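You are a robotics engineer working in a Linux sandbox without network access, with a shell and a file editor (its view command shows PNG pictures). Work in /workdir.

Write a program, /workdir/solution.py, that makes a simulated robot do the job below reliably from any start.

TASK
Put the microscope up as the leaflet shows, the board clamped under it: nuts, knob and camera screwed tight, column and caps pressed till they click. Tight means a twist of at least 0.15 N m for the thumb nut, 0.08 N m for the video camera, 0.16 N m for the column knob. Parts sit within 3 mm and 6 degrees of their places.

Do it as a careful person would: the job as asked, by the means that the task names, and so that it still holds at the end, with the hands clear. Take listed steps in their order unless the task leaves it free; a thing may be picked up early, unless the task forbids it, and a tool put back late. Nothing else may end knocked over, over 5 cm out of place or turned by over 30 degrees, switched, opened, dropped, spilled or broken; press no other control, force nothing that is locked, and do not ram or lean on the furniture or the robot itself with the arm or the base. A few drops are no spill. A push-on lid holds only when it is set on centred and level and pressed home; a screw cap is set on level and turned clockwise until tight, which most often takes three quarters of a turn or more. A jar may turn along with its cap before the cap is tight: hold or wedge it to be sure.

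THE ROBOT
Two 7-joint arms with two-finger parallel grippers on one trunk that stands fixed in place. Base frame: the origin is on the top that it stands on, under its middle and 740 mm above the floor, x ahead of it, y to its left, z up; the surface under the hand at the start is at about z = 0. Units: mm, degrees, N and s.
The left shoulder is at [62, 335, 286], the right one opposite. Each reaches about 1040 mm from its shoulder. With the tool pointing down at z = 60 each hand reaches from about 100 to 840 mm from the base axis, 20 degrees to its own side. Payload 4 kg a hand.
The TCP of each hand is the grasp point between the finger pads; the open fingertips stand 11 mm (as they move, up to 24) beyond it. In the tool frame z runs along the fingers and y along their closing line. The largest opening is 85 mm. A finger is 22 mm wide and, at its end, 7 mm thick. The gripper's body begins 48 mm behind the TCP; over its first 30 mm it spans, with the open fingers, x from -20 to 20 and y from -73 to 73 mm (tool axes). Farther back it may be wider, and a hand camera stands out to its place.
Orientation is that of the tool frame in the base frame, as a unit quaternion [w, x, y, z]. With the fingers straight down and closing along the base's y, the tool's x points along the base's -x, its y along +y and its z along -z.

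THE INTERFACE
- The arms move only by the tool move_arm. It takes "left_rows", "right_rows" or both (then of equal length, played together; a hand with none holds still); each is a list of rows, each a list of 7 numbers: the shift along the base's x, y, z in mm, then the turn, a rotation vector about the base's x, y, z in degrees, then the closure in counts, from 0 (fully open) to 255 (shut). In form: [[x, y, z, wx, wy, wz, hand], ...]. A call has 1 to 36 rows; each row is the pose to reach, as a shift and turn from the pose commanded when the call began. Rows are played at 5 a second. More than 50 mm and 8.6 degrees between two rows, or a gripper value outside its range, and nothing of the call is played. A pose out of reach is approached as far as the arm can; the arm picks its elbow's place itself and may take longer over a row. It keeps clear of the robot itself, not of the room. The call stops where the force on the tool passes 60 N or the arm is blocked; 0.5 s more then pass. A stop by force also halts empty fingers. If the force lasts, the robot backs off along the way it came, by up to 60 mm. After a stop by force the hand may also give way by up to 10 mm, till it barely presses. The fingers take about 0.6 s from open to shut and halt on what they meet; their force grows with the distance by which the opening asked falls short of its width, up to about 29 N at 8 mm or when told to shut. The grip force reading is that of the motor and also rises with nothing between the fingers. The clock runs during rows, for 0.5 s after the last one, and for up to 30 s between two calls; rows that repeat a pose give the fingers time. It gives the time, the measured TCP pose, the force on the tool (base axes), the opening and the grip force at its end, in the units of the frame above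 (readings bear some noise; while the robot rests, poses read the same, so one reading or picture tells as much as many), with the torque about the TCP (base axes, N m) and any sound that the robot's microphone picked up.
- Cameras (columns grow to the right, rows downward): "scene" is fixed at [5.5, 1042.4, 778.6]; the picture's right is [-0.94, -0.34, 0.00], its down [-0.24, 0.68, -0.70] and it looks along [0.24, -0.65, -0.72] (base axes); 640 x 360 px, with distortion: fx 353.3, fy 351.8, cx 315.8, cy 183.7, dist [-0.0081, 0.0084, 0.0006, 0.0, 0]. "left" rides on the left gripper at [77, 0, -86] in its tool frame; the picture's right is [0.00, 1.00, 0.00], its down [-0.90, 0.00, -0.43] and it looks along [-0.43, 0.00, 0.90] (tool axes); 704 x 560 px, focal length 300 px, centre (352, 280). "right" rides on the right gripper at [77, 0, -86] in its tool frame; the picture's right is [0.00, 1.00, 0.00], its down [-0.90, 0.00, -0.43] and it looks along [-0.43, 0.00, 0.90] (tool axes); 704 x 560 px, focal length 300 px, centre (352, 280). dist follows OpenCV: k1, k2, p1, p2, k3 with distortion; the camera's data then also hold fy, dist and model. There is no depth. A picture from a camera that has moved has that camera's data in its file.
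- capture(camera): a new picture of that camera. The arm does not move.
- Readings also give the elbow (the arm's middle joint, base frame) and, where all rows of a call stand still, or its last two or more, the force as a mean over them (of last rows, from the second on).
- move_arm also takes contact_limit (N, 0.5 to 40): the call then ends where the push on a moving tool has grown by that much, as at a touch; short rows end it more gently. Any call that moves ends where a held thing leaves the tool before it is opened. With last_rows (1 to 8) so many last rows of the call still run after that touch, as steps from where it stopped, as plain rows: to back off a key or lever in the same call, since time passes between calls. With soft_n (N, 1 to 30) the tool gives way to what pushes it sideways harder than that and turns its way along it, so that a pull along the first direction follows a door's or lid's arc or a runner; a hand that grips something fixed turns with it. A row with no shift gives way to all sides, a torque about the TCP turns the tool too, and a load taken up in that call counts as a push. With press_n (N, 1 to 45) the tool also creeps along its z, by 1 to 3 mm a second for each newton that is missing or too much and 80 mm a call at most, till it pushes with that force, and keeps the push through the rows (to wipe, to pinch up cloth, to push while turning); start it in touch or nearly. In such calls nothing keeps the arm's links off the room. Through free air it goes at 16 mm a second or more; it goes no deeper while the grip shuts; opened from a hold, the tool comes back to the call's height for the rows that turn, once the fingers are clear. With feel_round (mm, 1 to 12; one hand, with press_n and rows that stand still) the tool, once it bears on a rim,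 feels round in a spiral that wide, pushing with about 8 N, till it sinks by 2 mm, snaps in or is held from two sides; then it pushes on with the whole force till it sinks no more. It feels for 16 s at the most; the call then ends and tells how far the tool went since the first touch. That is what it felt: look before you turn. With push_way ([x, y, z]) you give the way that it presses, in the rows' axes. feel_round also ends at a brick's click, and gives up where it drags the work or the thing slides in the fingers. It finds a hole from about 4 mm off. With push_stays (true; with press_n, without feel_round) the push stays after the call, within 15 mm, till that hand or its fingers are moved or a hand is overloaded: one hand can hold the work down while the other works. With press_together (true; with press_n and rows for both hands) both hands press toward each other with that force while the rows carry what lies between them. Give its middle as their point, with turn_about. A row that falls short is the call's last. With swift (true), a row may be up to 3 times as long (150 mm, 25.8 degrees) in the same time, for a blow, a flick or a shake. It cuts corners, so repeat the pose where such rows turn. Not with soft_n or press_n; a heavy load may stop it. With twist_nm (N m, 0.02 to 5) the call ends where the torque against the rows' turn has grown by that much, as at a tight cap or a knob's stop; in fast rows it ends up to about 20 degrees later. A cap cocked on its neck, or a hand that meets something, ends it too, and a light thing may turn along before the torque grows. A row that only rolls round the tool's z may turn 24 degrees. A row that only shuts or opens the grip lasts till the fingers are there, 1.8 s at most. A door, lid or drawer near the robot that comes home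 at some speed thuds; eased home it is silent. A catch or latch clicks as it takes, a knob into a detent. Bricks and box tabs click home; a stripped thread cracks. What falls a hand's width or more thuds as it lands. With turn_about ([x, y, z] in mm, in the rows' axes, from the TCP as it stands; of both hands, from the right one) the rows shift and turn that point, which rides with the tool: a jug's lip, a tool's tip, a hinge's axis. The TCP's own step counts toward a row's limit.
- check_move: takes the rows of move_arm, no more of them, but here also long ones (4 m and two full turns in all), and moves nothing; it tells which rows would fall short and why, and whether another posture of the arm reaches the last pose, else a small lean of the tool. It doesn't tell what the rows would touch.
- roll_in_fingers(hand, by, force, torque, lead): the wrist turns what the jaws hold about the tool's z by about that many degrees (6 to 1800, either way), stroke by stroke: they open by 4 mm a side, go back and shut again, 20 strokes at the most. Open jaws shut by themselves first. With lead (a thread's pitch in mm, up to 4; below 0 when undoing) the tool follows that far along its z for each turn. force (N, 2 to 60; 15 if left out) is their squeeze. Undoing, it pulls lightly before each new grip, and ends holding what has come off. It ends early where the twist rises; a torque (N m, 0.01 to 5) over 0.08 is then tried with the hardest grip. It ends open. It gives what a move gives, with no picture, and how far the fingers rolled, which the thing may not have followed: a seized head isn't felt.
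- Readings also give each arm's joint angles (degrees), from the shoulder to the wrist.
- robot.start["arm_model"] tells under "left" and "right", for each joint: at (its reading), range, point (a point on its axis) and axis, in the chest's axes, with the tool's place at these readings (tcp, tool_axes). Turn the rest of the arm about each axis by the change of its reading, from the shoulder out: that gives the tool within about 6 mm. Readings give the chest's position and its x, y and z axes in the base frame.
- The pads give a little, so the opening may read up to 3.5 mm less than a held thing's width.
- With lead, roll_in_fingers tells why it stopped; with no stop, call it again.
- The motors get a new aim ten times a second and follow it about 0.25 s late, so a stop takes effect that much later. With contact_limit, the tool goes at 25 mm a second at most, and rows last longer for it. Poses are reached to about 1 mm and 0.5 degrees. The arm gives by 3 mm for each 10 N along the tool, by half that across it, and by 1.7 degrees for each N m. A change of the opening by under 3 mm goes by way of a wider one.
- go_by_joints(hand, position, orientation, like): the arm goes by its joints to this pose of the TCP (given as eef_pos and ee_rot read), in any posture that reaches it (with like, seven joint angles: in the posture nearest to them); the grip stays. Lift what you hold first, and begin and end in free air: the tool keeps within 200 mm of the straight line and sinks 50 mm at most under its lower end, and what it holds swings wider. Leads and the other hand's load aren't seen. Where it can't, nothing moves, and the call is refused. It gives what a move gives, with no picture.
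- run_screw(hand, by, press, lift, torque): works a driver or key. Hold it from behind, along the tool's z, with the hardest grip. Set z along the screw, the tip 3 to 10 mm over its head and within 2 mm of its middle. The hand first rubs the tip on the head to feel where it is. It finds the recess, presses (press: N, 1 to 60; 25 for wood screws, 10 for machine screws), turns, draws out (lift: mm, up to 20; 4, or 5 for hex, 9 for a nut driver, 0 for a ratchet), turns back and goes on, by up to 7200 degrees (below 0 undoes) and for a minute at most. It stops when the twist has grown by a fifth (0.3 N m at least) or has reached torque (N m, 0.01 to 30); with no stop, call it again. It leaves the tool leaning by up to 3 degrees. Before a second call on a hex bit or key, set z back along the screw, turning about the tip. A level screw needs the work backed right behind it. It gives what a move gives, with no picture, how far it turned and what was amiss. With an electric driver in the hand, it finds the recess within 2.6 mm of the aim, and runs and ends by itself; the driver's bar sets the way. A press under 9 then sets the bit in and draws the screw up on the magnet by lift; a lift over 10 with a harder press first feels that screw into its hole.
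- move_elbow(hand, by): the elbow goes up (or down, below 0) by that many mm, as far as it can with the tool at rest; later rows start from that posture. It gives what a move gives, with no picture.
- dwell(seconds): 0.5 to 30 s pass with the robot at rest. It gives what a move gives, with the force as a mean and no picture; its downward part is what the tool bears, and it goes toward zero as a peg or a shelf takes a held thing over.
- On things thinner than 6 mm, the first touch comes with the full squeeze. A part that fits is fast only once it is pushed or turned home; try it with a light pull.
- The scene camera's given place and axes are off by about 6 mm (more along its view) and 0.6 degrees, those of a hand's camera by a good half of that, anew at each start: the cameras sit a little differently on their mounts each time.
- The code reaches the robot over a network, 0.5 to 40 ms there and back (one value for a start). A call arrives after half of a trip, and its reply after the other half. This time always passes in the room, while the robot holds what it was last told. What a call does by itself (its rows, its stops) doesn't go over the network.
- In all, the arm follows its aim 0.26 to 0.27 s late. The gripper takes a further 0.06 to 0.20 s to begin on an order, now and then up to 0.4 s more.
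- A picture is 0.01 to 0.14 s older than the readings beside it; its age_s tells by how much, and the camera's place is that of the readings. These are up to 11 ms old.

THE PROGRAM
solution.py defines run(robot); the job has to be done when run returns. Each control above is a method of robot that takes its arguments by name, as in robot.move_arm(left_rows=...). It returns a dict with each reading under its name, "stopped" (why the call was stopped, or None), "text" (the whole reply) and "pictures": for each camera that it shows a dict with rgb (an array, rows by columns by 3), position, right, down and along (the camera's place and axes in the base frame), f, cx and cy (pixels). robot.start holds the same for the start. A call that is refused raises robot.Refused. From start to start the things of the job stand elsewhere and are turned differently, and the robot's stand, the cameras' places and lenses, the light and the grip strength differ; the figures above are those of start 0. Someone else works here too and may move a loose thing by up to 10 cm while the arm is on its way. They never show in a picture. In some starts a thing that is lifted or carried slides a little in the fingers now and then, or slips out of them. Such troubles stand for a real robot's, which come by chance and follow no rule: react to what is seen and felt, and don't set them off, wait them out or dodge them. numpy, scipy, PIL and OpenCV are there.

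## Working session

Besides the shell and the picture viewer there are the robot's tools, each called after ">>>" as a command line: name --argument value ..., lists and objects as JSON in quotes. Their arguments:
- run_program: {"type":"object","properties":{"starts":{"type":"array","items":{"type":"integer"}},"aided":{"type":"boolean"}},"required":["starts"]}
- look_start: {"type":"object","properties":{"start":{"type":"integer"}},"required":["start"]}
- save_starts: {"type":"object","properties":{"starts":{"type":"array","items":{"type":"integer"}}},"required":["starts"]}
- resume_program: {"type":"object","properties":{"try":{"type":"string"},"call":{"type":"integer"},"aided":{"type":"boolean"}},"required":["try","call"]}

Start 0 reads:
time_s: 0.0
left_eef_pos: [404.6, 479.0, 336.1]
left_ee_rot: [0.0, 0.0, 1.0, 0.0]
left_force: [0.4, -0.1, 0.1]
left_torque: [0.0, -0.01, -0.03]
left_opening: 85.2
left_grip_force: 0.1
left_joint angles: [25.5, 13.0, 61.9, 92.7, -11.6, 81.2, -142.4]
left_elbow: [153.7, 293.7, 694.4]
right_eef_pos: [371.8, 57.3, 280.0]
right_ee_rot: [0.0, 0.0, 1.0, 0.0]
right_force: [0.0, 1.0, 0.2]
right_torque: [0.02, -0.04, -0.03]
right_opening: 85.2
right_grip_force: 0.0
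right_joint angles: [51.9, 27.0, 1.4, 76.1, -0.6, 76.9, 129.5]
right_elbow: [178.2, -181.0, 658.7]
chest position: [0.1, -0.4, 285.9]
chest axes: [[1.0, 0.0, 0.0], [0.0, 1.0, 0.0], [0.0, 0.0, 1.0]]
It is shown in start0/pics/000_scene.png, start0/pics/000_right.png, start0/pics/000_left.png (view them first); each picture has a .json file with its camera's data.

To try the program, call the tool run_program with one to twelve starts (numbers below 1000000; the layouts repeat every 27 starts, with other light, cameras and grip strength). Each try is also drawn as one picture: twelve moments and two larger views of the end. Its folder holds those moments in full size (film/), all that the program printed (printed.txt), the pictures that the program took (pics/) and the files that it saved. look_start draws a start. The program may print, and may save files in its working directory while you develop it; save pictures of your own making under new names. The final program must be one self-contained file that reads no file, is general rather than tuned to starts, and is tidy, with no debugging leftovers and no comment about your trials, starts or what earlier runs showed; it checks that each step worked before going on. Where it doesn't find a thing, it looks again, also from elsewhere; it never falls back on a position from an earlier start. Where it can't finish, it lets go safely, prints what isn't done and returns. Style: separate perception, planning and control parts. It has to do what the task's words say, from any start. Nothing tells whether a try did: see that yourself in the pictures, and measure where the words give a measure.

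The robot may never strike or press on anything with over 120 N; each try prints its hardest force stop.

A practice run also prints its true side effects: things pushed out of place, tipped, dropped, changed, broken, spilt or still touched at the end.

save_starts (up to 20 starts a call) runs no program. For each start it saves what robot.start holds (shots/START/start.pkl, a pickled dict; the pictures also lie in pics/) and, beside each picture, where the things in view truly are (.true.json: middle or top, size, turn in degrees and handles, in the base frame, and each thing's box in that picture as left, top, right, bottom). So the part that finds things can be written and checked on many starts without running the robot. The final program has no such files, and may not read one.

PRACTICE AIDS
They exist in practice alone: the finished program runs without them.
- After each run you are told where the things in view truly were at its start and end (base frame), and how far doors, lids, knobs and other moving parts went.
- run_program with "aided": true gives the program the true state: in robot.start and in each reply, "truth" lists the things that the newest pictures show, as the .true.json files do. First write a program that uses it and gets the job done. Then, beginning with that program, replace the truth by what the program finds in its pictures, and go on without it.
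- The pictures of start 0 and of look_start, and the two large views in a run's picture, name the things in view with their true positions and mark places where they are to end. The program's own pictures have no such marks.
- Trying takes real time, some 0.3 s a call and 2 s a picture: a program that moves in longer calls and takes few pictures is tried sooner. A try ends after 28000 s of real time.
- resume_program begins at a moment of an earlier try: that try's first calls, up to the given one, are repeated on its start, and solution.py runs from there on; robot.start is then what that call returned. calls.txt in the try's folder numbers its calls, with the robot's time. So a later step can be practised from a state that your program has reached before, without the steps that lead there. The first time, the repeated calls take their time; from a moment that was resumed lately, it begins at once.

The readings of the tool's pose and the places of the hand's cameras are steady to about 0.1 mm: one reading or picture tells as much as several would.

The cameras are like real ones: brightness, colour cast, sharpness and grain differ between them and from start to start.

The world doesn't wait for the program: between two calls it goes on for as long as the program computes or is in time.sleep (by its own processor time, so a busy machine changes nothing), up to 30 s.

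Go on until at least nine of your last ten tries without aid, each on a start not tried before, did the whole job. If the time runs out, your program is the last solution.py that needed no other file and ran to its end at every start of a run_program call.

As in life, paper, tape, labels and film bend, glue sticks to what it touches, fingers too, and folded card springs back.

```bash
cd /workdir; ls -laR . | head -50; cat start0/pics/*.json; nproc; free -g; python3 -V
```

```text
.:
total 16
drwxr-xr-x  4 agent agent 4096 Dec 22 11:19 .
drwxr-xr-x 22 root  root  4096 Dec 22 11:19 ..
drwxr-xr-x  2 agent agent 4096 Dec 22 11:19 pics
drwxr-xr-x  3 agent agent 4096 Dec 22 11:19 start0

./pics:
total 8
drwxr-xr-x 2 agent agent 4096 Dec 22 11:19 .
drwxr-xr-x 4 agent agent 4096 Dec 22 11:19 ..

./start0:
total 12
drwxr-xr-x 3 agent agent 4096 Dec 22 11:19 .
drwxr-xr-x 4 agent agent 4096 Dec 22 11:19 ..
drwxr-xr-x 2 agent agent 4096 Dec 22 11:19 pics

./start0/pics:
total 1348
drwxr-xr-x 2 agent agent   4096 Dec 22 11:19 .
drwxr-xr-x 3 agent agent   4096 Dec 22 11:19 ..
-rw-r--r-- 1 agent agent    191 Jan  1  1970 000_left.json
-rw-r--r-- 1 agent agent 522671 Jan  1  1970 000_left.png
-rw-r--r-- 1 agent agent    192 Jan  1  1970 000_right.json
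-rw-r--r-- 1 agent agent 519075 Jan  1  1970 000_right.png
-rw-r--r-- 1 agent agent    270 Jan  1  1970 000_scene.json
-rw-r--r-- 1 agent agent 315249 Jan  1  1970 000_scene.png
{"position": [327.2, 479.0, 422.3], "right": [0.0007, 1.0, 0.0006], "down": [0.9024, -0.001, 0.4309], "along": [0.4309, 0.0003, -0.9024], "f": 300.2, "cx": 352.0, "cy": 280.0, "age_s": 0.042}{"position": [294.2, 57.8, 365.1], "right": [0.0006, 1.0, 0.0001], "down": [0.9025, -0.0007, 0.4308], "along": [0.4308, -0.0001, -0.9025], "f": 300.2, "cx": 352.0, "cy": 280.0, "age_s": 0.053}{"position": [5.5, 1042.4, 778.6], "right": [-0.9405, -0.3398, 0.0], "down": [-0.2442, 0.6758, -0.6955], "along": [0.2363, -0.6541, -0.7186], "f": 353.3, "cx": 315.8, "cy": 183.7, "fy": 351.8, "dist": [-0.0081, 0.0084, 0.0006, 0.0, 0], "model": "radial", "age_s": 0.104}2
               total        used        free      shared  buff/cache   available
Mem:               3           0           3           0           0           3
Swap:              0           0           0
Python 3.13.15
```

View /workdir/start0/pics/000_scene.png

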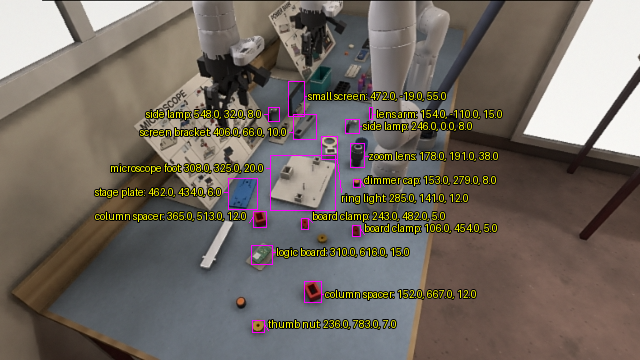

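View /workdir/start0/pics/000_right.png

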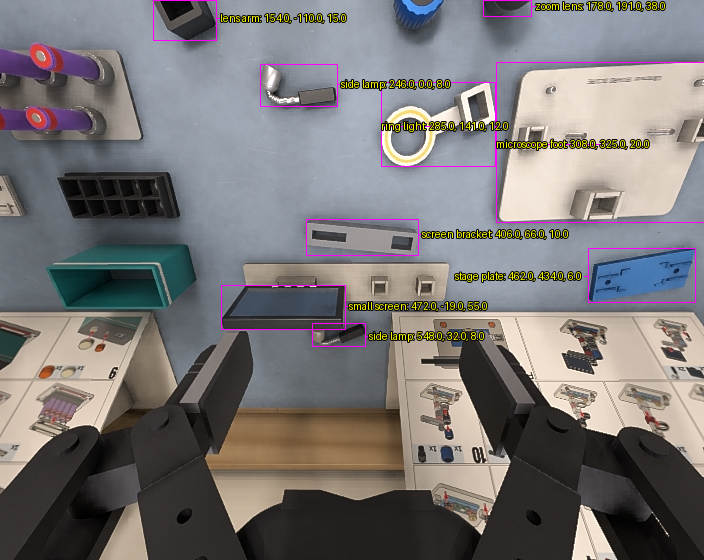

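View /workdir/start0/pics/000_left.png

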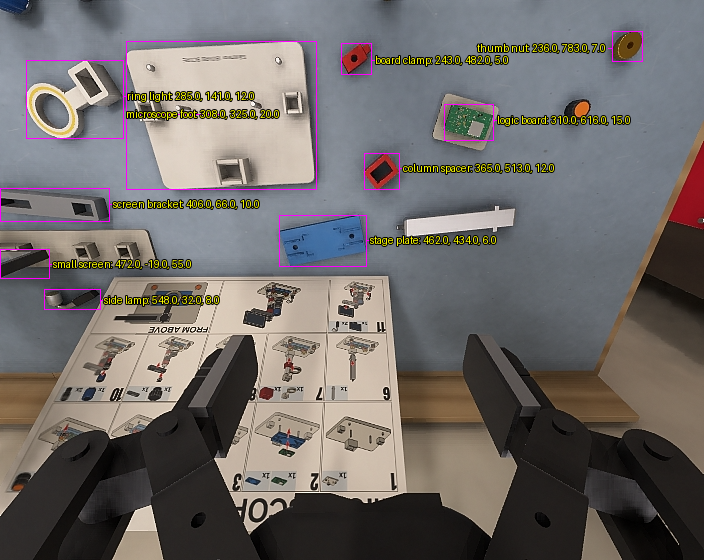

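>>> save_starts --starts '[0,1,2,3,4,5,6,7,8,9,10,11,12,13]'

```text
shots/0: start.pkl, pics/000_scene.true.json, pics/000_right.true.json, pics/000_left.true.json
shots/1: start.pkl, pics/000_scene.true.json, pics/000_right.true.json, pics/000_left.true.json
shots/2: start.pkl, pics/000_scene.true.json, pics/000_right.true.json, pics/000_left.true.json
shots/3: start.pkl, pics/000_scene.true.json, pics/000_right.true.json, pics/000_left.true.json
shots/4: start.pkl, pics/000_scene.true.json, pics/000_right.true.json, pics/000_left.true.json
shots/5: start.pkl, pics/000_scene.true.json, pics/000_right.true.json, pics/000_left.true.json
shots/6: start.pkl, pics/000_scene.true.json, pics/000_right.true.json, pics/000_left.true.json
shots/7: start.pkl, pics/000_scene.true.json, pics/000_right.true.json, pics/000_left.true.json
shots/8: start.pkl, pics/000_scene.true.json, pics/000_right.true.json, pics/000_left.true.json
shots/9: start.pkl, pics/000_scene.true.json, pics/000_right.true.json, pics/000_left.true.json
shots/10: start.pkl, pics/000_scene.true.json, pics/000_right.true.json, pics/000_left.true.json
shots/11: start.pkl, pics/000_scene.true.json, pics/000_right.true.json, pics/000_left.true.json
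shots/12: start.pkl, pics/000_scene.true.json, pics/000_right.true.json, pics/000_left.true.json
shots/13: start.pkl, pics/000_scene.true.json, pics/000_right.true.json, pics/000_left.true.json
```

>>> look_start --start 1

```text
time_s: 0.0
left_eef_pos: [62.1, 675.9, 321.6]
left_ee_rot: [0.0, 0.0, 1.0, 0.0]
left_force: [0.1, -0.4, 1.4]
left_torque: [0.01, -0.03, 0.01]
left_opening: 85.2
left_grip_force: 0.0
left_joint angles: [-87.2, 5.4, 3.0, 98.1, -0.3, 76.5, -89.7]
left_elbow: [58.5, 368.5, 705.9]
right_eef_pos: [376.1, 12.4, 275.5]
right_ee_rot: [0.0, 0.0, 1.0, 0.0]
right_force: [0.5, -0.6, -0.3]
right_torque: [0.01, 0.06, 0.01]
right_opening: 84.9
right_grip_force: 0.0
right_joint angles: [46.8, 23.0, -0.5, 83.3, 0.2, 73.7, 132.7]
right_elbow: [174.8, -213.3, 673.5]
chest position: [-0.1, -0.1, 285.9]
chest axes: [[1.0, 0.0, 0.0], [0.0, 1.0, 0.0], [0.0, 0.0, 1.0]]
pictures: runs/002_start1/pics/000_scene.png, runs/002_start1/pics/000_right.png, runs/002_start1/pics/000_left.png
```

```bash
cd /workdir; ls shots/0 shots/0/pics; for f in shots/0/pics/*.true.json; do echo $f; python3 -c "
import json,sys
d=json.load(open('$f'))
if isinstance(d,dict):
    for k,v in d.items():
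        if isinstance(v,list):
            print(k)
            for x in v: print('   ',x)
        else: print(k,v)
else:
    for x in d: print(x)
"; done; python3 -c "
import pickle
d=pickle.load(open('shots/0/start.pkl','rb'))
for k,v in d.items():
    if k!='pictures': print(k,v)
for k,v in d['pictures'].items(): print(k,{a:(b if a!='rgb' else b.shape) for a,b in v.items()})
"; pip list 2>/dev/null; which gcc g++ cc
```

```text
shots/0:
pics
start.pkl

shots/0/pics:
000_left.json
000_left.png
000_left.true.json
000_right.json
000_right.png
000_right.true.json
000_scene.json
000_scene.png
000_scene.true.json
shots/0/pics/000_left.true.json
time_s 0.0
things
    {'name': 'microscope foot', 'centre': [308.0, 325.0, 20.0], 'size': [200.0, 150.0, 40.0], 'yaw': -88.0, 'tilt': 0, 'foot_top_z': [0.0, 40.0], 'box': [126, 41, 316, 189]}
    {'name': 'stage plate', 'centre': [462.0, 434.0, 6.0], 'size': [116.0, 54.0, 12.0], 'yaw': -79.0, 'tilt': 0, 'foot_top_z': [0.0, 12.0], 'box': [279, 215, 366, 266]}
    {'name': 'logic board', 'centre': [310.0, 616.0, 15.0], 'size': [52.0, 28.0, 5.0], 'yaw': -103.0, 'tilt': 0, 'foot_top_z': [12.0, 17.0], 'box': [444, 104, 493, 140]}
    {'name': 'board clamp', 'centre': [106.0, 454.0, 5.0], 'size': [33.0, 16.0, 10.0], 'yaw': 111.0, 'tilt': 0, 'foot_top_z': [0.0, 10.0]}
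    {'name': 'column spacer', 'centre': [365.0, 513.0, 12.0], 'size': [36.0, 28.0, 24.0], 'yaw': -51.0, 'tilt': 0, 'foot_top_z': [0.0, 24.0], 'box': [364, 153, 399, 189]}
    {'name': 'board clamp', 'centre': [243.0, 482.0, 5.0], 'size': [33.0, 16.0, 10.0], 'yaw': -58.0, 'tilt': 0, 'foot_top_z': [0.0, 10.0], 'box': [341, 43, 371, 74]}
    {'name': 'column spacer', 'centre': [152.0, 667.0, 12.0], 'size': [36.0, 28.0, 24.0], 'yaw': 135.0, 'tilt': 0, 'foot_top_z': [0.0, 24.0]}
    {'name': 'ring light', 'centre': [285.0, 141.0, 12.0], 'size': [58.0, 113.0, 24.0], 'yaw': 22.0, 'tilt': 0, 'foot_top_z': [0.0, 24.0], 'box': [26, 60, 123, 138]}
    {'name': 'lens arm', 'centre': [154.0, -110.0, 15.0], 'size': [46.0, 107.0, 30.0], 'yaw': -70.0, 'tilt': 0, 'foot_top_z': [0.0, 30.0]}
    {'name': 'zoom lens', 'centre': [178.0, 191.0, 38.0], 'size': [40.0, 40.0, 76.0], 'yaw': -157.0, 'tilt': 0, 'foot_top_z': [0.0, 76.0]}
    {'name': 'screen bracket', 'centre': [406.0, 66.0, 10.0], 'size': [134.0, 28.0, 20.0], 'yaw': -96.0, 'tilt': 0, 'foot_top_z': [0.0, 20.0], 'box': [0, 188, 109, 221]}
    {'name': 'small screen', 'centre': [472.0, -19.0, 55.0], 'size': [128.0, 14.0, 96.0], 'yaw': -90.0, 'tilt': 0, 'foot_top_z': [7.0, 103.0], 'box': [0, 249, 49, 278]}
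    {'name': 'side lamp', 'centre': [246.0, 0.0, 8.0], 'size': [39.0, 18.0, 74.0], 'yaw': 6.0, 'tilt': 88, 'foot_top_z': [-3.0, 19.0]}
    {'name': 'side lamp', 'centre': [548.0, 32.0, 8.0], 'size': [39.0, 18.0, 74.0], 'yaw': 25.0, 'tilt': 88, 'foot_top_z': [-3.0, 19.0], 'box': [44, 289, 100, 309]}
    {'name': 'thumb nut', 'centre': [236.0, 783.0, 7.0], 'size': [25.0, 25.0, 13.0], 'yaw': -12.0, 'tilt': 0, 'foot_top_z': [0.0, 13.0], 'box': [612, 31, 642, 61]}
    {'name': 'dimmer cap', 'centre': [153.0, 279.0, 8.0], 'size': [22.0, 22.0, 16.0], 'yaw': 154.0, 'tilt': 0, 'foot_top_z': [0.0, 16.0]}
shots/0/pics/000_right.true.json
time_s 0.0
things
    {'name': 'microscope foot', 'centre': [308.0, 325.0, 20.0], 'size': [200.0, 150.0, 40.0], 'yaw': -88.0, 'tilt': 0, 'foot_top_z': [0.0, 40.0], 'box': [496, 62, 704, 222]}
    {'name': 'stage plate', 'centre': [462.0, 434.0, 6.0], 'size': [116.0, 54.0, 12.0], 'yaw': -79.0, 'tilt': 0, 'foot_top_z': [0.0, 12.0], 'box': [588, 248, 695, 302]}
    {'name': 'logic board', 'centre': [310.0, 616.0, 15.0], 'size': [52.0, 28.0, 5.0], 'yaw': -103.0, 'tilt': 0, 'foot_top_z': [12.0, 17.0]}
    {'name': 'board clamp', 'centre': [106.0, 454.0, 5.0], 'size': [33.0, 16.0, 10.0], 'yaw': 111.0, 'tilt': 0, 'foot_top_z': [0.0, 10.0]}
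    {'name': 'column spacer', 'centre': [365.0, 513.0, 12.0], 'size': [36.0, 28.0, 24.0], 'yaw': -51.0, 'tilt': 0, 'foot_top_z': [0.0, 24.0]}
    {'name': 'board clamp', 'centre': [243.0, 482.0, 5.0], 'size': [33.0, 16.0, 10.0], 'yaw': -58.0, 'tilt': 0, 'foot_top_z': [0.0, 10.0]}
    {'name': 'column spacer', 'centre': [152.0, 667.0, 12.0], 'size': [36.0, 28.0, 24.0], 'yaw': 135.0, 'tilt': 0, 'foot_top_z': [0.0, 24.0]}
    {'name': 'ring light', 'centre': [285.0, 141.0, 12.0], 'size': [58.0, 113.0, 24.0], 'yaw': 22.0, 'tilt': 0, 'foot_top_z': [0.0, 24.0], 'box': [381, 82, 495, 166]}
    {'name': 'lens arm', 'centre': [154.0, -110.0, 15.0], 'size': [46.0, 107.0, 30.0], 'yaw': -70.0, 'tilt': 0, 'foot_top_z': [0.0, 30.0], 'box': [153, 0, 216, 40]}
    {'name': 'zoom lens', 'centre': [178.0, 191.0, 38.0], 'size': [40.0, 40.0, 76.0], 'yaw': -157.0, 'tilt': 0, 'foot_top_z': [0.0, 76.0], 'box': [483, 0, 531, 16]}
    {'name': 'screen bracket', 'centre': [406.0, 66.0, 10.0], 'size': [134.0, 28.0, 20.0], 'yaw': -96.0, 'tilt': 0, 'foot_top_z': [0.0, 20.0], 'box': [306, 219, 418, 255]}
    {'name': 'small screen', 'centre': [472.0, -19.0, 55.0], 'size': [128.0, 14.0, 96.0], 'yaw': -90.0, 'tilt': 0, 'foot_top_z': [7.0, 103.0], 'box': [221, 285, 345, 329]}
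    {'name': 'side lamp', 'centre': [246.0, 0.0, 8.0], 'size': [39.0, 18.0, 74.0], 'yaw': 6.0, 'tilt': 88, 'foot_top_z': [-3.0, 19.0], 'box': [260, 64, 337, 106]}
    {'name': 'side lamp', 'centre': [548.0, 32.0, 8.0], 'size': [39.0, 18.0, 74.0], 'yaw': 25.0, 'tilt': 88, 'foot_top_z': [-3.0, 19.0], 'box': [312, 323, 365, 346]}
    {'name': 'thumb nut', 'centre': [236.0, 783.0, 7.0], 'size': [25.0, 25.0, 13.0], 'yaw': -12.0, 'tilt': 0, 'foot_top_z': [0.0, 13.0]}
    {'name': 'dimmer cap', 'centre': [153.0, 279.0, 8.0], 'size': [22.0, 22.0, 16.0], 'yaw': 154.0, 'tilt': 0, 'foot_top_z': [0.0, 16.0]}
shots/0/pics/000_scene.true.json
time_s 0.0
things
    {'name': 'microscope foot', 'centre': [308.0, 325.0, 20.0], 'size': [200.0, 150.0, 40.0], 'yaw': -88.0, 'tilt': 0, 'foot_top_z': [0.0, 40.0], 'box': [270, 155, 335, 210]}
    {'name': 'stage plate', 'centre': [462.0, 434.0, 6.0], 'size': [116.0, 54.0, 12.0], 'yaw': -79.0, 'tilt': 0, 'foot_top_z': [0.0, 12.0], 'box': [228, 178, 257, 209]}
    {'name': 'logic board', 'centre': [310.0, 616.0, 15.0], 'size': [52.0, 28.0, 5.0], 'yaw': -103.0, 'tilt': 0, 'foot_top_z': [12.0, 17.0], 'box': [251, 245, 272, 264]}
    {'name': 'board clamp', 'centre': [106.0, 454.0, 5.0], 'size': [33.0, 16.0, 10.0], 'yaw': 111.0, 'tilt': 0, 'foot_top_z': [0.0, 10.0], 'box': [352, 225, 360, 236]}
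    {'name': 'column spacer', 'centre': [365.0, 513.0, 12.0], 'size': [36.0, 28.0, 24.0], 'yaw': -51.0, 'tilt': 0, 'foot_top_z': [0.0, 24.0], 'box': [253, 211, 266, 227]}
    {'name': 'board clamp', 'centre': [243.0, 482.0, 5.0], 'size': [33.0, 16.0, 10.0], 'yaw': -58.0, 'tilt': 0, 'foot_top_z': [0.0, 10.0], 'box': [301, 218, 308, 229]}
    {'name': 'column spacer', 'centre': [152.0, 667.0, 12.0], 'size': [36.0, 28.0, 24.0], 'yaw': 135.0, 'tilt': 0, 'foot_top_z': [0.0, 24.0], 'box': [304, 281, 321, 302]}
    {'name': 'ring light', 'centre': [285.0, 141.0, 12.0], 'size': [58.0, 113.0, 24.0], 'yaw': 22.0, 'tilt': 0, 'foot_top_z': [0.0, 24.0], 'box': [321, 136, 337, 159]}
    {'name': 'lens arm', 'centre': [154.0, -110.0, 15.0], 'size': [46.0, 107.0, 30.0], 'yaw': -70.0, 'tilt': 0, 'foot_top_z': [0.0, 30.0], 'box': [369, 107, 372, 119]}
    {'name': 'zoom lens', 'centre': [178.0, 191.0, 38.0], 'size': [40.0, 40.0, 76.0], 'yaw': -157.0, 'tilt': 0, 'foot_top_z': [0.0, 76.0], 'box': [350, 143, 364, 167]}
    {'name': 'screen bracket', 'centre': [406.0, 66.0, 10.0], 'size': [134.0, 28.0, 20.0], 'yaw': -96.0, 'tilt': 0, 'foot_top_z': [0.0, 20.0], 'box': [293, 114, 316, 139]}
    {'name': 'small screen', 'centre': [472.0, -19.0, 55.0], 'size': [128.0, 14.0, 96.0], 'yaw': -90.0, 'tilt': 0, 'foot_top_z': [7.0, 103.0], 'box': [288, 81, 304, 116]}
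    {'name': 'side lamp', 'centre': [246.0, 0.0, 8.0], 'size': [39.0, 18.0, 74.0], 'yaw': 6.0, 'tilt': 88, 'foot_top_z': [-3.0, 19.0], 'box': [345, 119, 359, 133]}
    {'name': 'side lamp', 'centre': [548.0, 32.0, 8.0], 'size': [39.0, 18.0, 74.0], 'yaw': 25.0, 'tilt': 88, 'foot_top_z': [-3.0, 19.0], 'box': [268, 107, 279, 121]}
    {'name': 'thumb nut', 'centre': [236.0, 783.0, 7.0], 'size': [25.0, 25.0, 13.0], 'yaw': -12.0, 'tilt': 0, 'foot_top_z': [0.0, 13.0], 'box': [252, 320, 264, 332]}
    {'name': 'dimmer cap', 'centre': [153.0, 279.0, 8.0], 'size': [22.0, 22.0, 16.0], 'yaw': 154.0, 'tilt': 0, 'foot_top_z': [0.0, 16.0], 'box': [353, 179, 360, 187]}
stopped None
text time_s: 0.0
left_eef_pos: [404.6, 479.0, 336.1]
left_ee_rot: [0.0, 0.0, 1.0, 0.0]
left_force: [0.4, -0.1, 0.1]
left_torque: [0.0, -0.01, -0.03]
left_opening: 85.2
left_grip_force: 0.1
left_joint angles: [25.5, 13.0, 61.9, 92.7, -11.6, 81.2, -142.4]
left_elbow: [153.7, 293.7, 694.4]
right_eef_pos: [371.8, 57.3, 280.0]
right_ee_rot: [0.0, 0.0, 1.0, 0.0]
right_force: [0.0, 1.0, 0.2]
right_torque: [0.02, -0.04, -0.03]
right_opening: 85.2
right_grip_force: 0.0
right_joint angles: [51.9, 27.0, 1.4, 76.1, -0.6, 76.9, 129.5]
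right_elbow: [178.2, -181.0, 658.7]
chest position: [0.1, -0.4, 285.9]
chest axes: [[1.0, 0.0, 0.0], [0.0, 1.0, 0.0], [0.0, 0.0, 1.0]]
time_s 0.0
left_eef_pos [404.6, 479.0, 336.1]
left_ee_rot [0.0, 0.0, 1.0, 0.0]
left_force [0.4, -0.1, 0.1]
left_torque [0.0, -0.01, -0.03]
left_opening 85.2
left_grip_force 0.1
left_joint angles [25.5, 13.0, 61.9, 92.7, -11.6, 81.2, -142.4]
left_elbow [153.7, 293.7, 694.4]
right_eef_pos [371.8, 57.3, 280.0]
right_ee_rot [0.0, 0.0, 1.0, 0.0]
right_force [0.0, 1.0, 0.2]
right_torque [0.02, -0.04, -0.03]
right_opening 85.2
right_grip_force 0.0
right_joint angles [51.9, 27.0, 1.4, 76.1, -0.6, 76.9, 129.5]
right_elbow [178.2, -181.0, 658.7]
chest position [0.1, -0.4, 285.9]
chest axes [[1.0, 0.0, 0.0], [0.0, 1.0, 0.0], [0.0, 0.0, 1.0]]
arm_model {'left': {'at': [25.49, 13.03, 61.88, 92.68, -11.6, 81.24, -142.44], 'range': [[-175.0, 175.0], [-126.0, 126.0], [-175.0, 175.0], [2.0, 145.0], [-175.0, 175.0], [-117.0, 117.0], [-175.0, 175.0]], 'point': [[60.0, 330.0, -128.3], [62.3, 334.9, 0.0], [107.9, 320.2, 205.0], [154.3, 294.7, 408.7], [321.3, 415.2, 375.8], [404.4, 478.9, 359.8], [404.6, 478.8, 192.3]], 'axis': [[0.0, 0.0, -1.0], [0.4303, 0.9027, 0.0], [0.2035, -0.097, 0.9743], [-0.5728, 0.7952, 0.1988], [0.7836, 0.6024, -0.1516], [-0.6095, 0.7928, 0.0002], [0.0005, 0.0006, -1.0]], 'slides': [False, False, False, False, False, False, False], 'tcp': [404.7, 478.9, 50.3], 'tool_axes': [[-1.0, 0.0001, -0.0005], [0.0001, 1.0, 0.0006], [0.0005, 0.0006, -1.0]]}, 'right': {'at': [51.87, 26.98, 1.39, 76.12, -0.64, 76.89, 129.51], 'range': [[-175.0, 175.0], [-126.0, 126.0], [-175.0, 175.0], [2.0, 145.0], [-175.0, 175.0], [-117.0, 117.0], [-175.0, 175.0]], 'point': [[60.0, -330.0, -128.3], [64.2, -333.3, 0.0], [128.2, -262.2, 187.5], [182.2, -183.1, 374.9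], [306.4, -22.4, 327.6], [371.9, 57.3, 303.6], [371.8, 57.5, 136.2]], 'axis': [[0.0, 0.0, 1.0], [-0.7866, 0.6174, 0.0], [-0.2801, -0.3569, -0.8912], [-0.7731, 0.6342, -0.011], [-0.6197, -0.7514, 0.2266], [-0.7715, 0.6362, 0.0], [-0.0002, -0.0001, 1.0]], 'slides': [False, False, False, False, False, False, False], 'tcp': [371.8, 57.5, -5.9], 'tool_axes': [[-1.0, 0.0, -0.0002], [0.0, 1.0, 0.0001], [0.0002, 0.0001, -1.0]]}}
scene {'position': array([   5.5, 1042.4,  778.6]), 'right': array([-0.9405, -0.3398,  0.    ]), 'down': array([-0.2442,  0.6758, -0.6955]), 'along': array([ 0.2363, -0.6541, -0.7186]), 'f': 353.3, 'cx': 315.8, 'cy': 183.7, 'fy': 351.8, 'dist': array([-0.0081,  0.0084,  0.0006,  0.    ,  0.    ]), 'model': 'radial', 'age_s': 0.104, 'rgb': (360, 640, 3)}
right {'position': array([294.2,  57.8, 365.1]), 'right': array([6.e-04, 1.e+00, 1.e-04]), 'down': array([ 9.025e-01, -7.000e-04,  4.308e-01]), 'along': array([ 4.308e-01, -1.000e-04, -9.025e-01]), 'f': 300.2, 'cx': 352.0, 'cy': 280.0, 'age_s': 0.053, 'rgb': (560, 704, 3)}
left {'position': array([327.2, 479. , 422.3]), 'right': array([7.e-04, 1.e+00, 6.e-04]), 'down': array([ 0.9024, -0.001 ,  0.4309]), 'along': array([ 4.309e-01,  3.000e-04, -9.024e-01]), 'f': 300.2, 'cx': 352.0, 'cy': 280.0, 'age_s': 0.042, 'rgb': (560, 704, 3)}which: no gcc in (/usr/local/sbin:/usr/local/bin:/usr/sbin:/usr/bin:/sbin:/bin)
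which: no g++ in (/usr/local/sbin:/usr/local/bin:/usr/sbin:/usr/bin:/sbin:/bin)
which: no cc in (/usr/local/sbin:/usr/local/bin:/usr/sbin:/usr/bin:/sbin:/bin)
```

View /workdir/runs/002_start1/pics/000_scene.png

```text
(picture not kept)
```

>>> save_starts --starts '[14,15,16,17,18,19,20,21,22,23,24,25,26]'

```text
shots/14: start.pkl, pics/000_scene.true.json, pics/000_right.true.json, pics/000_left.true.json
shots/15: start.pkl, pics/000_scene.true.json, pics/000_right.true.json, pics/000_left.true.json
shots/16: start.pkl, pics/000_scene.true.json, pics/000_right.true.json, pics/000_left.true.json
shots/17: start.pkl, pics/000_scene.true.json, pics/000_right.true.json, pics/000_left.true.json
shots/18: start.pkl, pics/000_scene.true.json, pics/000_right.true.json, pics/000_left.true.json
shots/19: start.pkl, pics/000_scene.true.json, pics/000_right.true.json, pics/000_left.true.json
shots/20: start.pkl, pics/000_scene.true.json, pics/000_right.true.json, pics/000_left.true.json
shots/21: start.pkl, pics/000_scene.true.json, pics/000_right.true.json, pics/000_left.true.json
shots/22: start.pkl, pics/000_scene.true.json, pics/000_right.true.json, pics/000_left.true.json
shots/23: start.pkl, pics/000_scene.true.json, pics/000_right.true.json, pics/000_left.true.json
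shots/24: start.pkl, pics/000_scene.true.json, pics/000_right.true.json, pics/000_left.true.json
shots/25: start.pkl, pics/000_scene.true.json, pics/000_right.true.json, pics/000_left.true.json
shots/26: start.pkl, pics/000_scene.true.json, pics/000_right.true.json, pics/000_left.true.json
```

```bash
cd /workdir; mkdir -p dev view; cat > dev/overview.py <<'E'
import json,pickle,numpy as np,cv2
ims=[]
for s in range(27):
    d=pickle.load(open(f'shots/{s}/start.pkl','rb'))
    t=json.load(open(f'shots/{s}/pics/000_scene.true.json'))['things']
    print(s,'L',d['left_eef_pos'],'R',d['right_eef_pos'],'chest',d['chest position'],'cam',d['pictures']['scene']['position'],d['pictures']['scene']['rgb'].shape,d['pictures']['left']['f'],d['pictures']['left']['rgb'].shape)
    print('   ','; '.join(f"{x['name']} {int(x['centre'][0])},{int(x['centre'][1])},{int(x['centre'][2])} y{int(x['yaw'])}" for x in t))
    im=cv2.resize(d['pictures']['scene']['rgb'],(640,360))[:,:,::-1].copy()
    cv2.putText(im,str(s),(5,25),0,1,(0,0,255),2)
    ims.append(im)
for k in range(3):
    a=ims[9*k:9*k+9]
    cv2.imwrite(f'view/ov{k}.png',np.vstack([np.hstack(a[3*i:3*i+3]) for i in range(3)]))
E
python3 dev/overview.py; python3 -c "
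import cv2,numpy,scipy,PIL;print(cv2.__version__,numpy.__version__,scipy.__version__,PIL.__version__)
import pkgutil;print([m.name for m in pkgutil.iter_modules() if 'site-packages' in str(m.module_finder)])"; lscpu | head -30
```

```text
0 L [404.6, 479.0, 336.1] R [371.8, 57.3, 280.0] chest [0.1, -0.4, 285.9] cam [   5.5 1042.4  778.6] (360, 640, 3) 300.2 (560, 704, 3)
    microscope foot 308,325,20 y-88; stage plate 462,434,6 y-79; logic board 310,616,15 y-103; board clamp 106,454,5 y111; column spacer 365,513,12 y-51; board clamp 243,482,5 y-58; column spacer 152,667,12 y135; ring light 285,141,12 y22; lens arm 154,-110,15 y-70; zoom lens 178,191,38 y-157; screen bracket 406,66,10 y-96; small screen 472,-19,55 y-90; side lamp 246,0,8 y6; side lamp 548,32,8 y25; thumb nut 236,783,7 y-12; dimmer cap 153,279,8 y154
1 L [62.1, 675.9, 321.6] R [376.1, 12.4, 275.5] chest [-0.1, -0.1, 285.9] cam [  44.2  746.2 1197.8] (360, 640, 3) 300.2 (560, 704, 3)
    microscope foot 300,671,20 y180; stage plate 250,920,6 y-90; logic board 194,1051,15 y-98; board clamp 310,1147,5 y37; column spacer 142,690,12 y73; board clamp 87,926,5 y-6; column spacer 324,1019,12 y168; ring light 65,549,12 y-44; lens arm 612,439,15 y114; zoom lens 250,398,38 y156; screen bracket 371,462,10 y-58; small screen 477,390,55 y-90; side lamp 335,320,8 y-169; side lamp 454,709,8 y123; thumb nut 358,1154,7 y-167; dimmer cap 404,778,8 y-46
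2 L [376.2, -9.9, 241.7] R [456.4, -582.0, 266.9] chest [-0.1, -0.0, 285.9] cam [ -19.8 -111.1 1089.3] (360, 640, 3) 300.2 (560, 704, 3)
    microscope foot 266,-186,20 y-92; stage plate 263,34,6 y-92; logic board 222,163,15 y-90; board clamp 102,7,5 y-34; column spacer 477,214,12 y135; board clamp 77,57,5 y-83; column spacer 555,102,12 y132; ring light 207,-364,12 y116; lens arm 380,-425,15 y-150; zoom lens 102,-494,38 y23; screen bracket 412,-137,10 y-96; small screen 477,-510,55 y-90; side lamp 482,-90,8 y63; thumb nut 391,142,7 y76; dimmer cap 329,112,8 y-128; thumb nut 440,279,7 y-113
3 L [541.4, 46.9, 313.8] R [353.8, -293.6, 339.3] chest [0.0, 0.1, 285.9] cam [  47.4 -149.1 1101.1] (360, 640, 3) 300.2 (560, 704, 3)
    microscope foot 310,-137,20 y-50; stage plate 157,-26,6 y-60; logic board 38,105,15 y-20; board clamp 241,23,5 y-41; column spacer 120,-156,12 y-157; board clamp 309,65,5 y119; column spacer 7,-97,12 y-105; ring light 404,-285,12 y127; lens arm 520,-352,15 y-39; zoom lens 430,-452,38 y82; screen bracket 566,-228,10 y-45; small screen 705,-257,55 y-47; side lamp 496,-65,8 y152; side lamp 472,-135,8 y25; thumb nut 381,-19,7 y69; dimmer cap 84,242,8 y-50
4 L [436.6, 488.3, 294.6] R [370.0, 67.3, 328.3] chest [-0.1, 0.1, 285.9] cam [  51.1   -7.8 1131.1] (360, 640, 3) 300.2 (560, 704, 3)
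    microscope foot 391,355,20 y95; stage plate 202,271,6 y127; board clamp 240,393,5 y113; column spacer 353,554,12 y41; board clamp 579,575,5 y108; column spacer 150,380,12 y123; ring light 259,131,12 y90; lens arm 381,175,15 y157; zoom lens 554,50,38 y-14; screen bracket 464,-115,10 y177; small screen 477,-10,55 y-90; side lamp 39,108,8 y-109; side lamp 435,63,10 y33; thumb nut 337,682,7 y-41; dimmer cap 78,649,8 y33; thumb nut 360,631,7 y-123
5 L [435.6, 325.1, 255.4] R [376.1, 2.4, 323.4] chest [-0.1, 0.2, 285.8] cam [-352.7  909.5 1028.9] (360, 640, 3) 300.2 (560, 704, 3)
    microscope foot 178,144,20 y162; stage plate 237,324,6 y-3; logic board 254,421,15 y-108; board clamp 342,399,5 y93; column spacer 393,331,12 y120; board clamp 160,418,5 y156; column spacer 250,564,12 y-90; ring light 407,101,12 y-166; lens arm 130,-58,15 y-115; zoom lens 259,-244,38 y86; screen bracket 547,-258,10 y-38; small screen 427,-263,55 y-94; side lamp 245,-45,8 y40; side lamp 196,-162,8 y114; thumb nut 292,498,7 y-151; dimmer cap 409,440,8 y-32
6 L [542.3, -33.0, 293.7] R [437.5, -394.5, 282.0] chest [-0.1, -0.1, 285.9] cam [  55.7  -77.2 1154.5] (360, 640, 3) 300.2 (560, 704, 3)
    microscope foot 202,-75,20 y-129; stage plate 208,124,6 y173; logic board 265,214,15 y-96; board clamp 456,-91,5 y61; column spacer 80,194,12 y65; board clamp 454,-24,5 y43; column spacer 244,369,12 y-84; ring light 253,-252,12 y-98; lens arm 286,-350,15 y-90; zoom lens 361,-517,38 y-176; screen bracket 384,-329,10 y-89; small screen 463,-418,55 y-90; side lamp 361,-456,8 y-66; side lamp 275,-434,8 y17; thumb nut 519,332,7 y-68; dimmer cap 357,-73,8 y-70
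7 L [421.6, 343.4, 271.3] R [371.4, -59.9, 344.7] chest [-0.1, 0.0, 285.9] cam [  26.1  220.7 1093.2] (360, 640, 3) 300.2 (560, 704, 3)
    microscope foot 217,94,20 y90; stage plate 220,302,6 y11; logic board 265,413,15 y-60; board clamp 357,351,5 y46; column spacer 319,299,12 y175; column spacer 131,452,12 y-117; ring light 250,-111,12 y-84; lens arm 111,-80,15 y-94; zoom lens 358,-274,38 y-115; screen bracket 372,-64,10 y-87; small screen 458,-220,55 y-95; side lamp 403,183,9 y-125; side lamp 512,-159,8 y-179; thumb nut 337,67,7 y46; dimmer cap 426,544,8 y-76; thumb nut 462,264,7 y73
8 L [453.0, 78.4, 315.1] R [465.9, -356.7, 307.9] chest [0.1, 0.0, 285.6] cam [ -80.6   31.5 1093.3] (360, 640, 3) 300.2 (560, 704, 3)
    microscope foot 221,-46,20 y73; stage plate 255,199,6 y8; logic board 236,341,15 y-59; board clamp 60,251,5 y104; column spacer 533,332,12 y133; board clamp 468,366,5 y44; column spacer 428,12,12 y178; ring light 283,-215,12 y-90; lens arm 287,-290,15 y-97; screen bracket 635,-346,10 y-90; small screen 475,-276,55 y-89; side lamp 175,-305,9 y122; side lamp 382,-178,8 y174; thumb nut 367,3,7 y-176; thumb nut 336,416,7 y-29; dimmer cap 382,328,8 y31
9 L [542.9, 22.7, 327.0] R [508.4, -522.3, 300.5] chest [-0.0, -0.1, 285.6] cam [  67.  -209.4 1151.4] (360, 640, 3) 300.2 (560, 704, 3)
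    microscope foot 329,-138,20 y-45; stage plate 105,-125,6 y65; logic board 95,69,15 y-52; board clamp 16,221,5 y-180; column spacer 178,-18,12 y-44; board clamp 215,-188,5 y-69; column spacer 313,37,12 y102; ring light 429,-274,12 y-73; lens arm 437,-575,15 y-30; zoom lens 348,-441,38 y-121; screen bracket 536,-218,10 y-62; small screen 698,-236,55 y-45; side lamp 461,-51,9 y-112; side lamp 603,-357,8 y102; thumb nut 210,176,7 y-41; dimmer cap 58,190,8 y-123
10 L [540.6, 56.3, 300.4] R [430.6, -453.9, 343.0] chest [-0.1, 0.1, 285.8] cam [-172.2  167.9 1454.8] (360, 640, 3) 300.2 (560, 704, 3)
    microscope foot 286,-91,20 y-100; stage plate 266,408,6 y58; logic board 272,238,15 y-75; board clamp 132,32,5 y104; column spacer 472,182,12 y-82; board clamp 456,-23,5 y27; column spacer 397,394,12 y-31; ring light 251,-269,12 y-98; lens arm 299,-392,15 y-162; zoom lens 170,-372,38 y44; screen bracket 126,-93,10 y80; small screen 477,-410,55 y-90; side lamp 444,-95,8 y68; side lamp 411,-354,8 y-142; thumb nut 121,179,7 y1; dimmer cap 280,96,8 y-21
11 L [543.5, -4.2, 328.6] R [480.0, -558.0, 316.8] chest [-0.1, -0.1, 285.8] cam [-138.1  769.7 1189.4] (360, 640, 3) 300.2 (560, 704, 3)
    microscope foot 285,-80,20 y-90; stage plate 360,405,6 y-89; logic board 348,295,15 y-92; board clamp 475,-133,5 y89; column spacer 535,230,12 y-44; board clamp 398,2,5 y-167; column spacer 453,-15,12 y74; ring light 54,-151,12 y-140; lens arm 205,-395,15 y98; zoom lens 249,-492,38 y171; screen bracket 390,-334,10 y-88; small screen 474,-408,55 y-89; side lamp 402,-140,8 y69; side lamp 190,-228,8 y87; thumb nut 319,223,7 y79; dimmer cap 157,-175,8 y133
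12 L [462.8, 284.6, 271.8] R [444.3, -118.2, 282.3] chest [-0.1, 0.1, 285.8] cam [  72.8 -121.9 1093.6] (360, 640, 3) 300.2 (560, 704, 3)
    microscope foot 330,159,20 y3; stage plate 369,327,6 y-144; logic board 252,455,15 y-84; board clamp 344,550,5 y-7; column spacer 477,115,12 y73; board clamp 176,336,5 y-52; column spacer 108,187,12 y149; ring light 259,-27,12 y169; lens arm 271,-189,15 y-81; zoom lens 148,-250,38 y137; screen bracket 365,-112,10 y92; small screen 467,-215,55 y-90; side lamp 156,-127,9 y168; side lamp 252,-302,8 y14; thumb nut 132,486,7 y159; dimmer cap 329,439,8 y17
13 L [368.4, 76.5, 336.0] R [454.0, -298.9, 243.7] chest [-0.3, 0.0, 285.8] cam [   9.2 -196.9 1137.6] (360, 640, 3) 300.2 (560, 704, 3)
    microscope foot 178,11,20 y1; stage plate 321,269,6 y170; logic board 217,241,15 y-91; board clamp 362,182,5 y54; column spacer 97,184,12 y68; board clamp 228,160,5 y-88; column spacer 130,435,12 y-105; ring light 152,-291,12 y5; lens arm 222,-157,15 y-82; zoom lens 285,-336,38 y62; screen bracket 324,-159,10 y95; small screen 427,-360,55 y-90; side lamp 494,-410,8 y172; side lamp 412,-207,11 y-93; thumb nut 372,33,7 y-157; dimmer cap 478,266,8 y87
14 L [445.8, 311.4, 270.4] R [454.5, -69.9, 253.7] chest [-0.0, 0.2, 285.7] cam [-159.2  -76.5 1371.1] (360, 640, 3) 300.2 (560, 704, 3)
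    microscope foot 255,145,20 y170; stage plate 288,323,6 y51; logic board 151,465,15 y-102; column spacer 544,466,12 y45; board clamp 147,345,5 y103; column spacer 415,54,12 y109; ring light 277,-22,12 y-99; lens arm 204,-140,15 y-86; zoom lens 84,-88,38 y-61; screen bracket 408,-51,10 y-99; small screen 477,-210,55 y-90; side lamp 591,-160,8 y-25; side lamp 302,-259,9 y-110; thumb nut 436,159,7 y-125; dimmer cap 476,71,8 y95; thumb nut 338,476,7 y-70
15 L [436.2, 509.9, 315.5] R [376.3, 0.3, 284.6] chest [-0.0, -0.1, 286.0] cam [ -18.5 1008.5  814.8] (360, 640, 3) 300.2 (560, 704, 3)
    microscope foot 242,350,20 y-64; stage plate 445,716,6 y8; logic board 243,541,15 y-71; board clamp 269,640,5 y1; column spacer 454,325,12 y39; board clamp 128,509,5 y-104; column spacer 259,695,12 y-175; ring light 158,61,12 y178; lens arm 161,-66,15 y67; zoom lens 184,174,38 y59; screen bracket 371,113,10 y-90; small screen 454,29,55 y-88; side lamp 440,413,8 y58; side lamp 292,163,9 y-95; thumb nut 100,618,7 y-50; dimmer cap 392,315,8 y150
16 L [374.2, -39.5, 272.5] R [509.3, -476.5, 271.0] chest [-0.1, -0.1, 285.9] cam [ -88.2  -27.2 1071.7] (360, 640, 3) 300.2 (560, 704, 3)
    microscope foot 250,-191,20 y-176; stage plate 131,54,6 y-136; logic board 310,159,15 y-109; board clamp 275,71,5 y164; column spacer 503,159,12 y4; board clamp 544,246,5 y-57; column spacer 313,237,12 y-27; ring light 251,-556,12 y-84; lens arm 329,-437,15 y163; zoom lens 514,-394,38 y157; screen bracket 95,-168,10 y-94; small screen 427,-460,55 y-90; side lamp 229,-358,9 y171; side lamp 406,-187,8 y26; thumb nut 189,-44,7 y146; dimmer cap 391,-41,8 y80
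17 L [371.6, -58.2, 341.9] R [453.5, -600.5, 285.9] chest [-0.0, -0.2, 285.8] cam [  -6.8 -195.9 1106.2] (360, 640, 3) 300.2 (560, 704, 3)
    microscope foot 364,-135,20 y-179; stage plate 380,34,6 y106; logic board 297,190,15 y-58; board clamp 216,-277,5 y101; column spacer 479,252,12 y-67; board clamp 359,-261,5 y-74; column spacer 203,-128,12 y-43; ring light 287,-379,12 y77; lens arm 307,-476,15 y-93; zoom lens 297,-289,38 y-32; screen bracket 285,-566,10 y-171; small screen 467,-518,55 y-91; side lamp 511,-439,10 y104; side lamp 149,-400,8 y-94; thumb nut 531,144,7 y60; dimmer cap 281,82,8 y56
18 L [448.3, 466.7, 281.2] R [369.6, 70.0, 349.1] chest [-0.0, 0.1, 285.5] cam [ -62.8  903.6 1208.8] (360, 640, 3) 300.2 (560, 704, 3)
    microscope foot 307,235,20 y-91; stage plate 450,306,6 y-68; logic board 316,547,15 y-114; board clamp 189,492,5 y134; column spacer 546,551,12 y-34; board clamp 117,410,5 y71; column spacer 458,632,12 y-180; ring light 128,100,12 y-86; lens arm 122,-62,15 y-124; zoom lens 119,-225,38 y179; screen bracket 357,44,10 y-70; small screen 471,-118,55 y-90; side lamp 435,31,8 y-154; side lamp 460,142,8 y44; thumb nut 165,275,7 y-112; dimmer cap 154,339,8 y-157
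19 L [541.7, 41.8, 283.0] R [524.4, -451.0, 247.2] chest [0.1, 0.1, 285.7] cam [  54.5 -374.7 1088.2] (360, 640, 3) 300.2 (560, 704, 3)
    microscope foot 332,-155,20 y-40; stage plate 154,-228,6 y-163; logic board 146,56,15 y-48; board clamp 129,-69,5 y-45; column spacer 294,219,12 y-127; board clamp 354,244,5 y98; column spacer 38,244,12 y-55; ring light 473,-308,12 y-62; lens arm 508,-524,15 y57; zoom lens 608,-430,38 y-11; screen bracket 637,-366,10 y139; small screen 694,-243,55 y-44; side lamp 492,-60,9 y-90; side lamp 545,-210,8 y42; thumb nut 276,53,7 y-72; dimmer cap 147,174,8 y-53
20 L [503.4, 489.6, 323.8] R [376.1, -11.9, 328.7] chest [-0.1, -0.1, 285.7] cam [-558.4 1384.6 1053.7] (360, 640, 3) 300.2 (560, 704, 3)
    microscope foot 226,230,20 y105; stage plate 146,422,6 y86; logic board 174,569,15 y-78; board clamp 303,660,5 y-55; column spacer 395,645,12 y-23; board clamp 383,348,5 y-155; column spacer 278,558,12 y60; ring light 173,21,12 y-61; lens arm 161,-110,15 y81; zoom lens 320,-154,38 y26; screen bracket 387,50,10 y-93; small screen 468,-82,55 y-85; side lamp 597,-72,9 y-122; side lamp 449,258,8 y-166; thumb nut 305,415,7 y-70; dimmer cap 238,432,8 y-160
21 L [541.0, -48.7, 313.6] R [483.2, -576.7, 264.1] chest [-0.0, -0.2, 285.8] cam [ 114.1 -204.  1099.5] (360, 640, 3) 300.2 (560, 704, 3)
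    microscope foot 264,-166,20 y-68; stage plate 66,-62,6 y43; logic board 104,87,15 y-42; board clamp 34,-158,5 y159; column spacer 215,91,12 y-67; board clamp 251,269,5 y-91; column spacer 1,193,12 y92; ring light 428,-20,12 y-157; lens arm 676,-403,15 y137; zoom lens 555,-419,38 y105; screen bracket 626,-335,10 y-135; small screen 698,-236,55 y-45; side lamp 776,-189,8 y-81; side lamp 360,-411,8 y-92; thumb nut 121,168,7 y18; dimmer cap -13,104,8 y-160
22 L [375.9, -15.0, 259.0] R [434.9, -417.1, 306.7] chest [-0.3, -0.1, 285.8] cam [ -64.8 -133.5 1434. ] (360, 640, 3) 300.2 (560, 704, 3)
    microscope foot 358,-146,20 y-88; stage plate 117,-24,6 y91; logic board 193,129,15 y-72; board clamp 246,-154,5 y-113; column spacer 519,168,12 y90; board clamp 313,6,5 y-104; column spacer 278,169,12 y42; ring light 288,-362,12 y-25; lens arm 187,-552,15 y-101; zoom lens 314,-580,38 y138; screen bracket 186,-218,10 y75; small screen 477,-510,55 y-90; side lamp 492,-93,8 y14; side lamp 663,-477,9 y-84; thumb nut 235,226,7 y18; dimmer cap 534,97,8 y141
23 L [476.9, 510.1, 263.9] R [372.4, 53.0, 269.2] chest [-0.1, 0.0, 286.0] cam [-163.7  503.8 1141.2] (360, 640, 3) 300.2 (560, 704, 3)
    microscope foot 251,432,20 y-169; stage plate 179,608,6 y79; logic board 270,702,15 y-95; board clamp 249,904,5 y-166; column spacer 167,747,12 y159; board clamp 353,899,5 y-119; column spacer 53,797,12 y-74; ring light 180,280,12 y-92; lens arm 250,192,15 y-90; zoom lens 231,124,38 y176; screen bracket 337,226,10 y-88; small screen 416,152,55 y-93; side lamp 66,165,9 y71; side lamp 431,503,8 y50; thumb nut 388,605,7 y-74; dimmer cap 3,638,8 y-167
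24 L [459.6, 595.7, 251.8] R [375.1, 30.2, 253.1] chest [0.1, 0.1, 285.8] cam [-198.1 1448.5  813.7] (360, 640, 3) 300.2 (560, 704, 3)
    microscope foot 285,420,20 y-90; stage plate 118,538,6 y80; logic board 179,785,15 y-80; board clamp 188,596,5 y-1; column spacer 348,584,12 y61; board clamp 342,884,5 y45; column spacer 541,819,12 y-112; ring light 155,210,12 y-80; lens arm 276,20,15 y101; zoom lens 159,354,38 y160; screen bracket 333,237,10 y4; small screen 477,90,55 y-90; side lamp 507,109,13 y-167; side lamp 557,135,8 y175; thumb nut 537,692,7 y154; dimmer cap 359,778,8 y167
25 L [543.3, -3.1, 328.4] R [448.8, -638.5, 293.9] chest [-0.0, -0.0, 285.6] cam [  17.9  -65.  1138.1] (360, 640, 3) 300.2 (560, 704, 3)
    microscope foot 220,-41,20 y6; stage plate 140,100,6 y0; logic board 253,159,15 y-111; board clamp 357,-190,5 y34; column spacer 276,269,12 y-57; column spacer 431,304,12 y-102; ring light 269,-210,12 y14; lens arm 235,-496,15 y164; zoom lens 189,-340,38 y-163; screen bracket 403,-65,10 y-141; small screen 477,-410,55 y-90; side lamp 348,-383,8 y-15; side lamp 611,-361,9 y-119; thumb nut 486,271,7 y135; dimmer cap 162,349,8 y46; thumb nut 333,217,7 y-126
26 L [429.4, 580.9, 258.2] R [375.0, 28.0, 273.9] chest [-0.0, -0.0, 285.7] cam [ -64.    91.3 1048.7] (360, 640, 3) 300.2 (560, 704, 3)
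    microscope foot 173,128,20 y164; stage plate 175,306,6 y94; logic board 231,495,15 y-112; board clamp 388,107,5 y3; column spacer 413,439,12 y-113; board clamp 492,468,5 y-98; column spacer 206,409,12 y56; ring light 592,-172,12 y114; lens arm 181,-207,15 y-169; zoom lens 291,-298,38 y130; screen bracket 318,-11,10 y-4; small screen 452,-179,55 y-90; side lamp 265,-107,8 y9; side lamp 285,-204,8 y-18; thumb nut 321,209,7 y-24; dimmer cap 356,160,8 y65
4.12.0 2.3.5 1.16.1 12.3.0
['OpenGL', 'PIL', 'absl', 'etils', 'fsspec', 'glfw', 'importlib_resources', 'mujoco', 'numpy', 'scipy', 'typing_extensions', 'zipp']bash: lscpu: command not found
```

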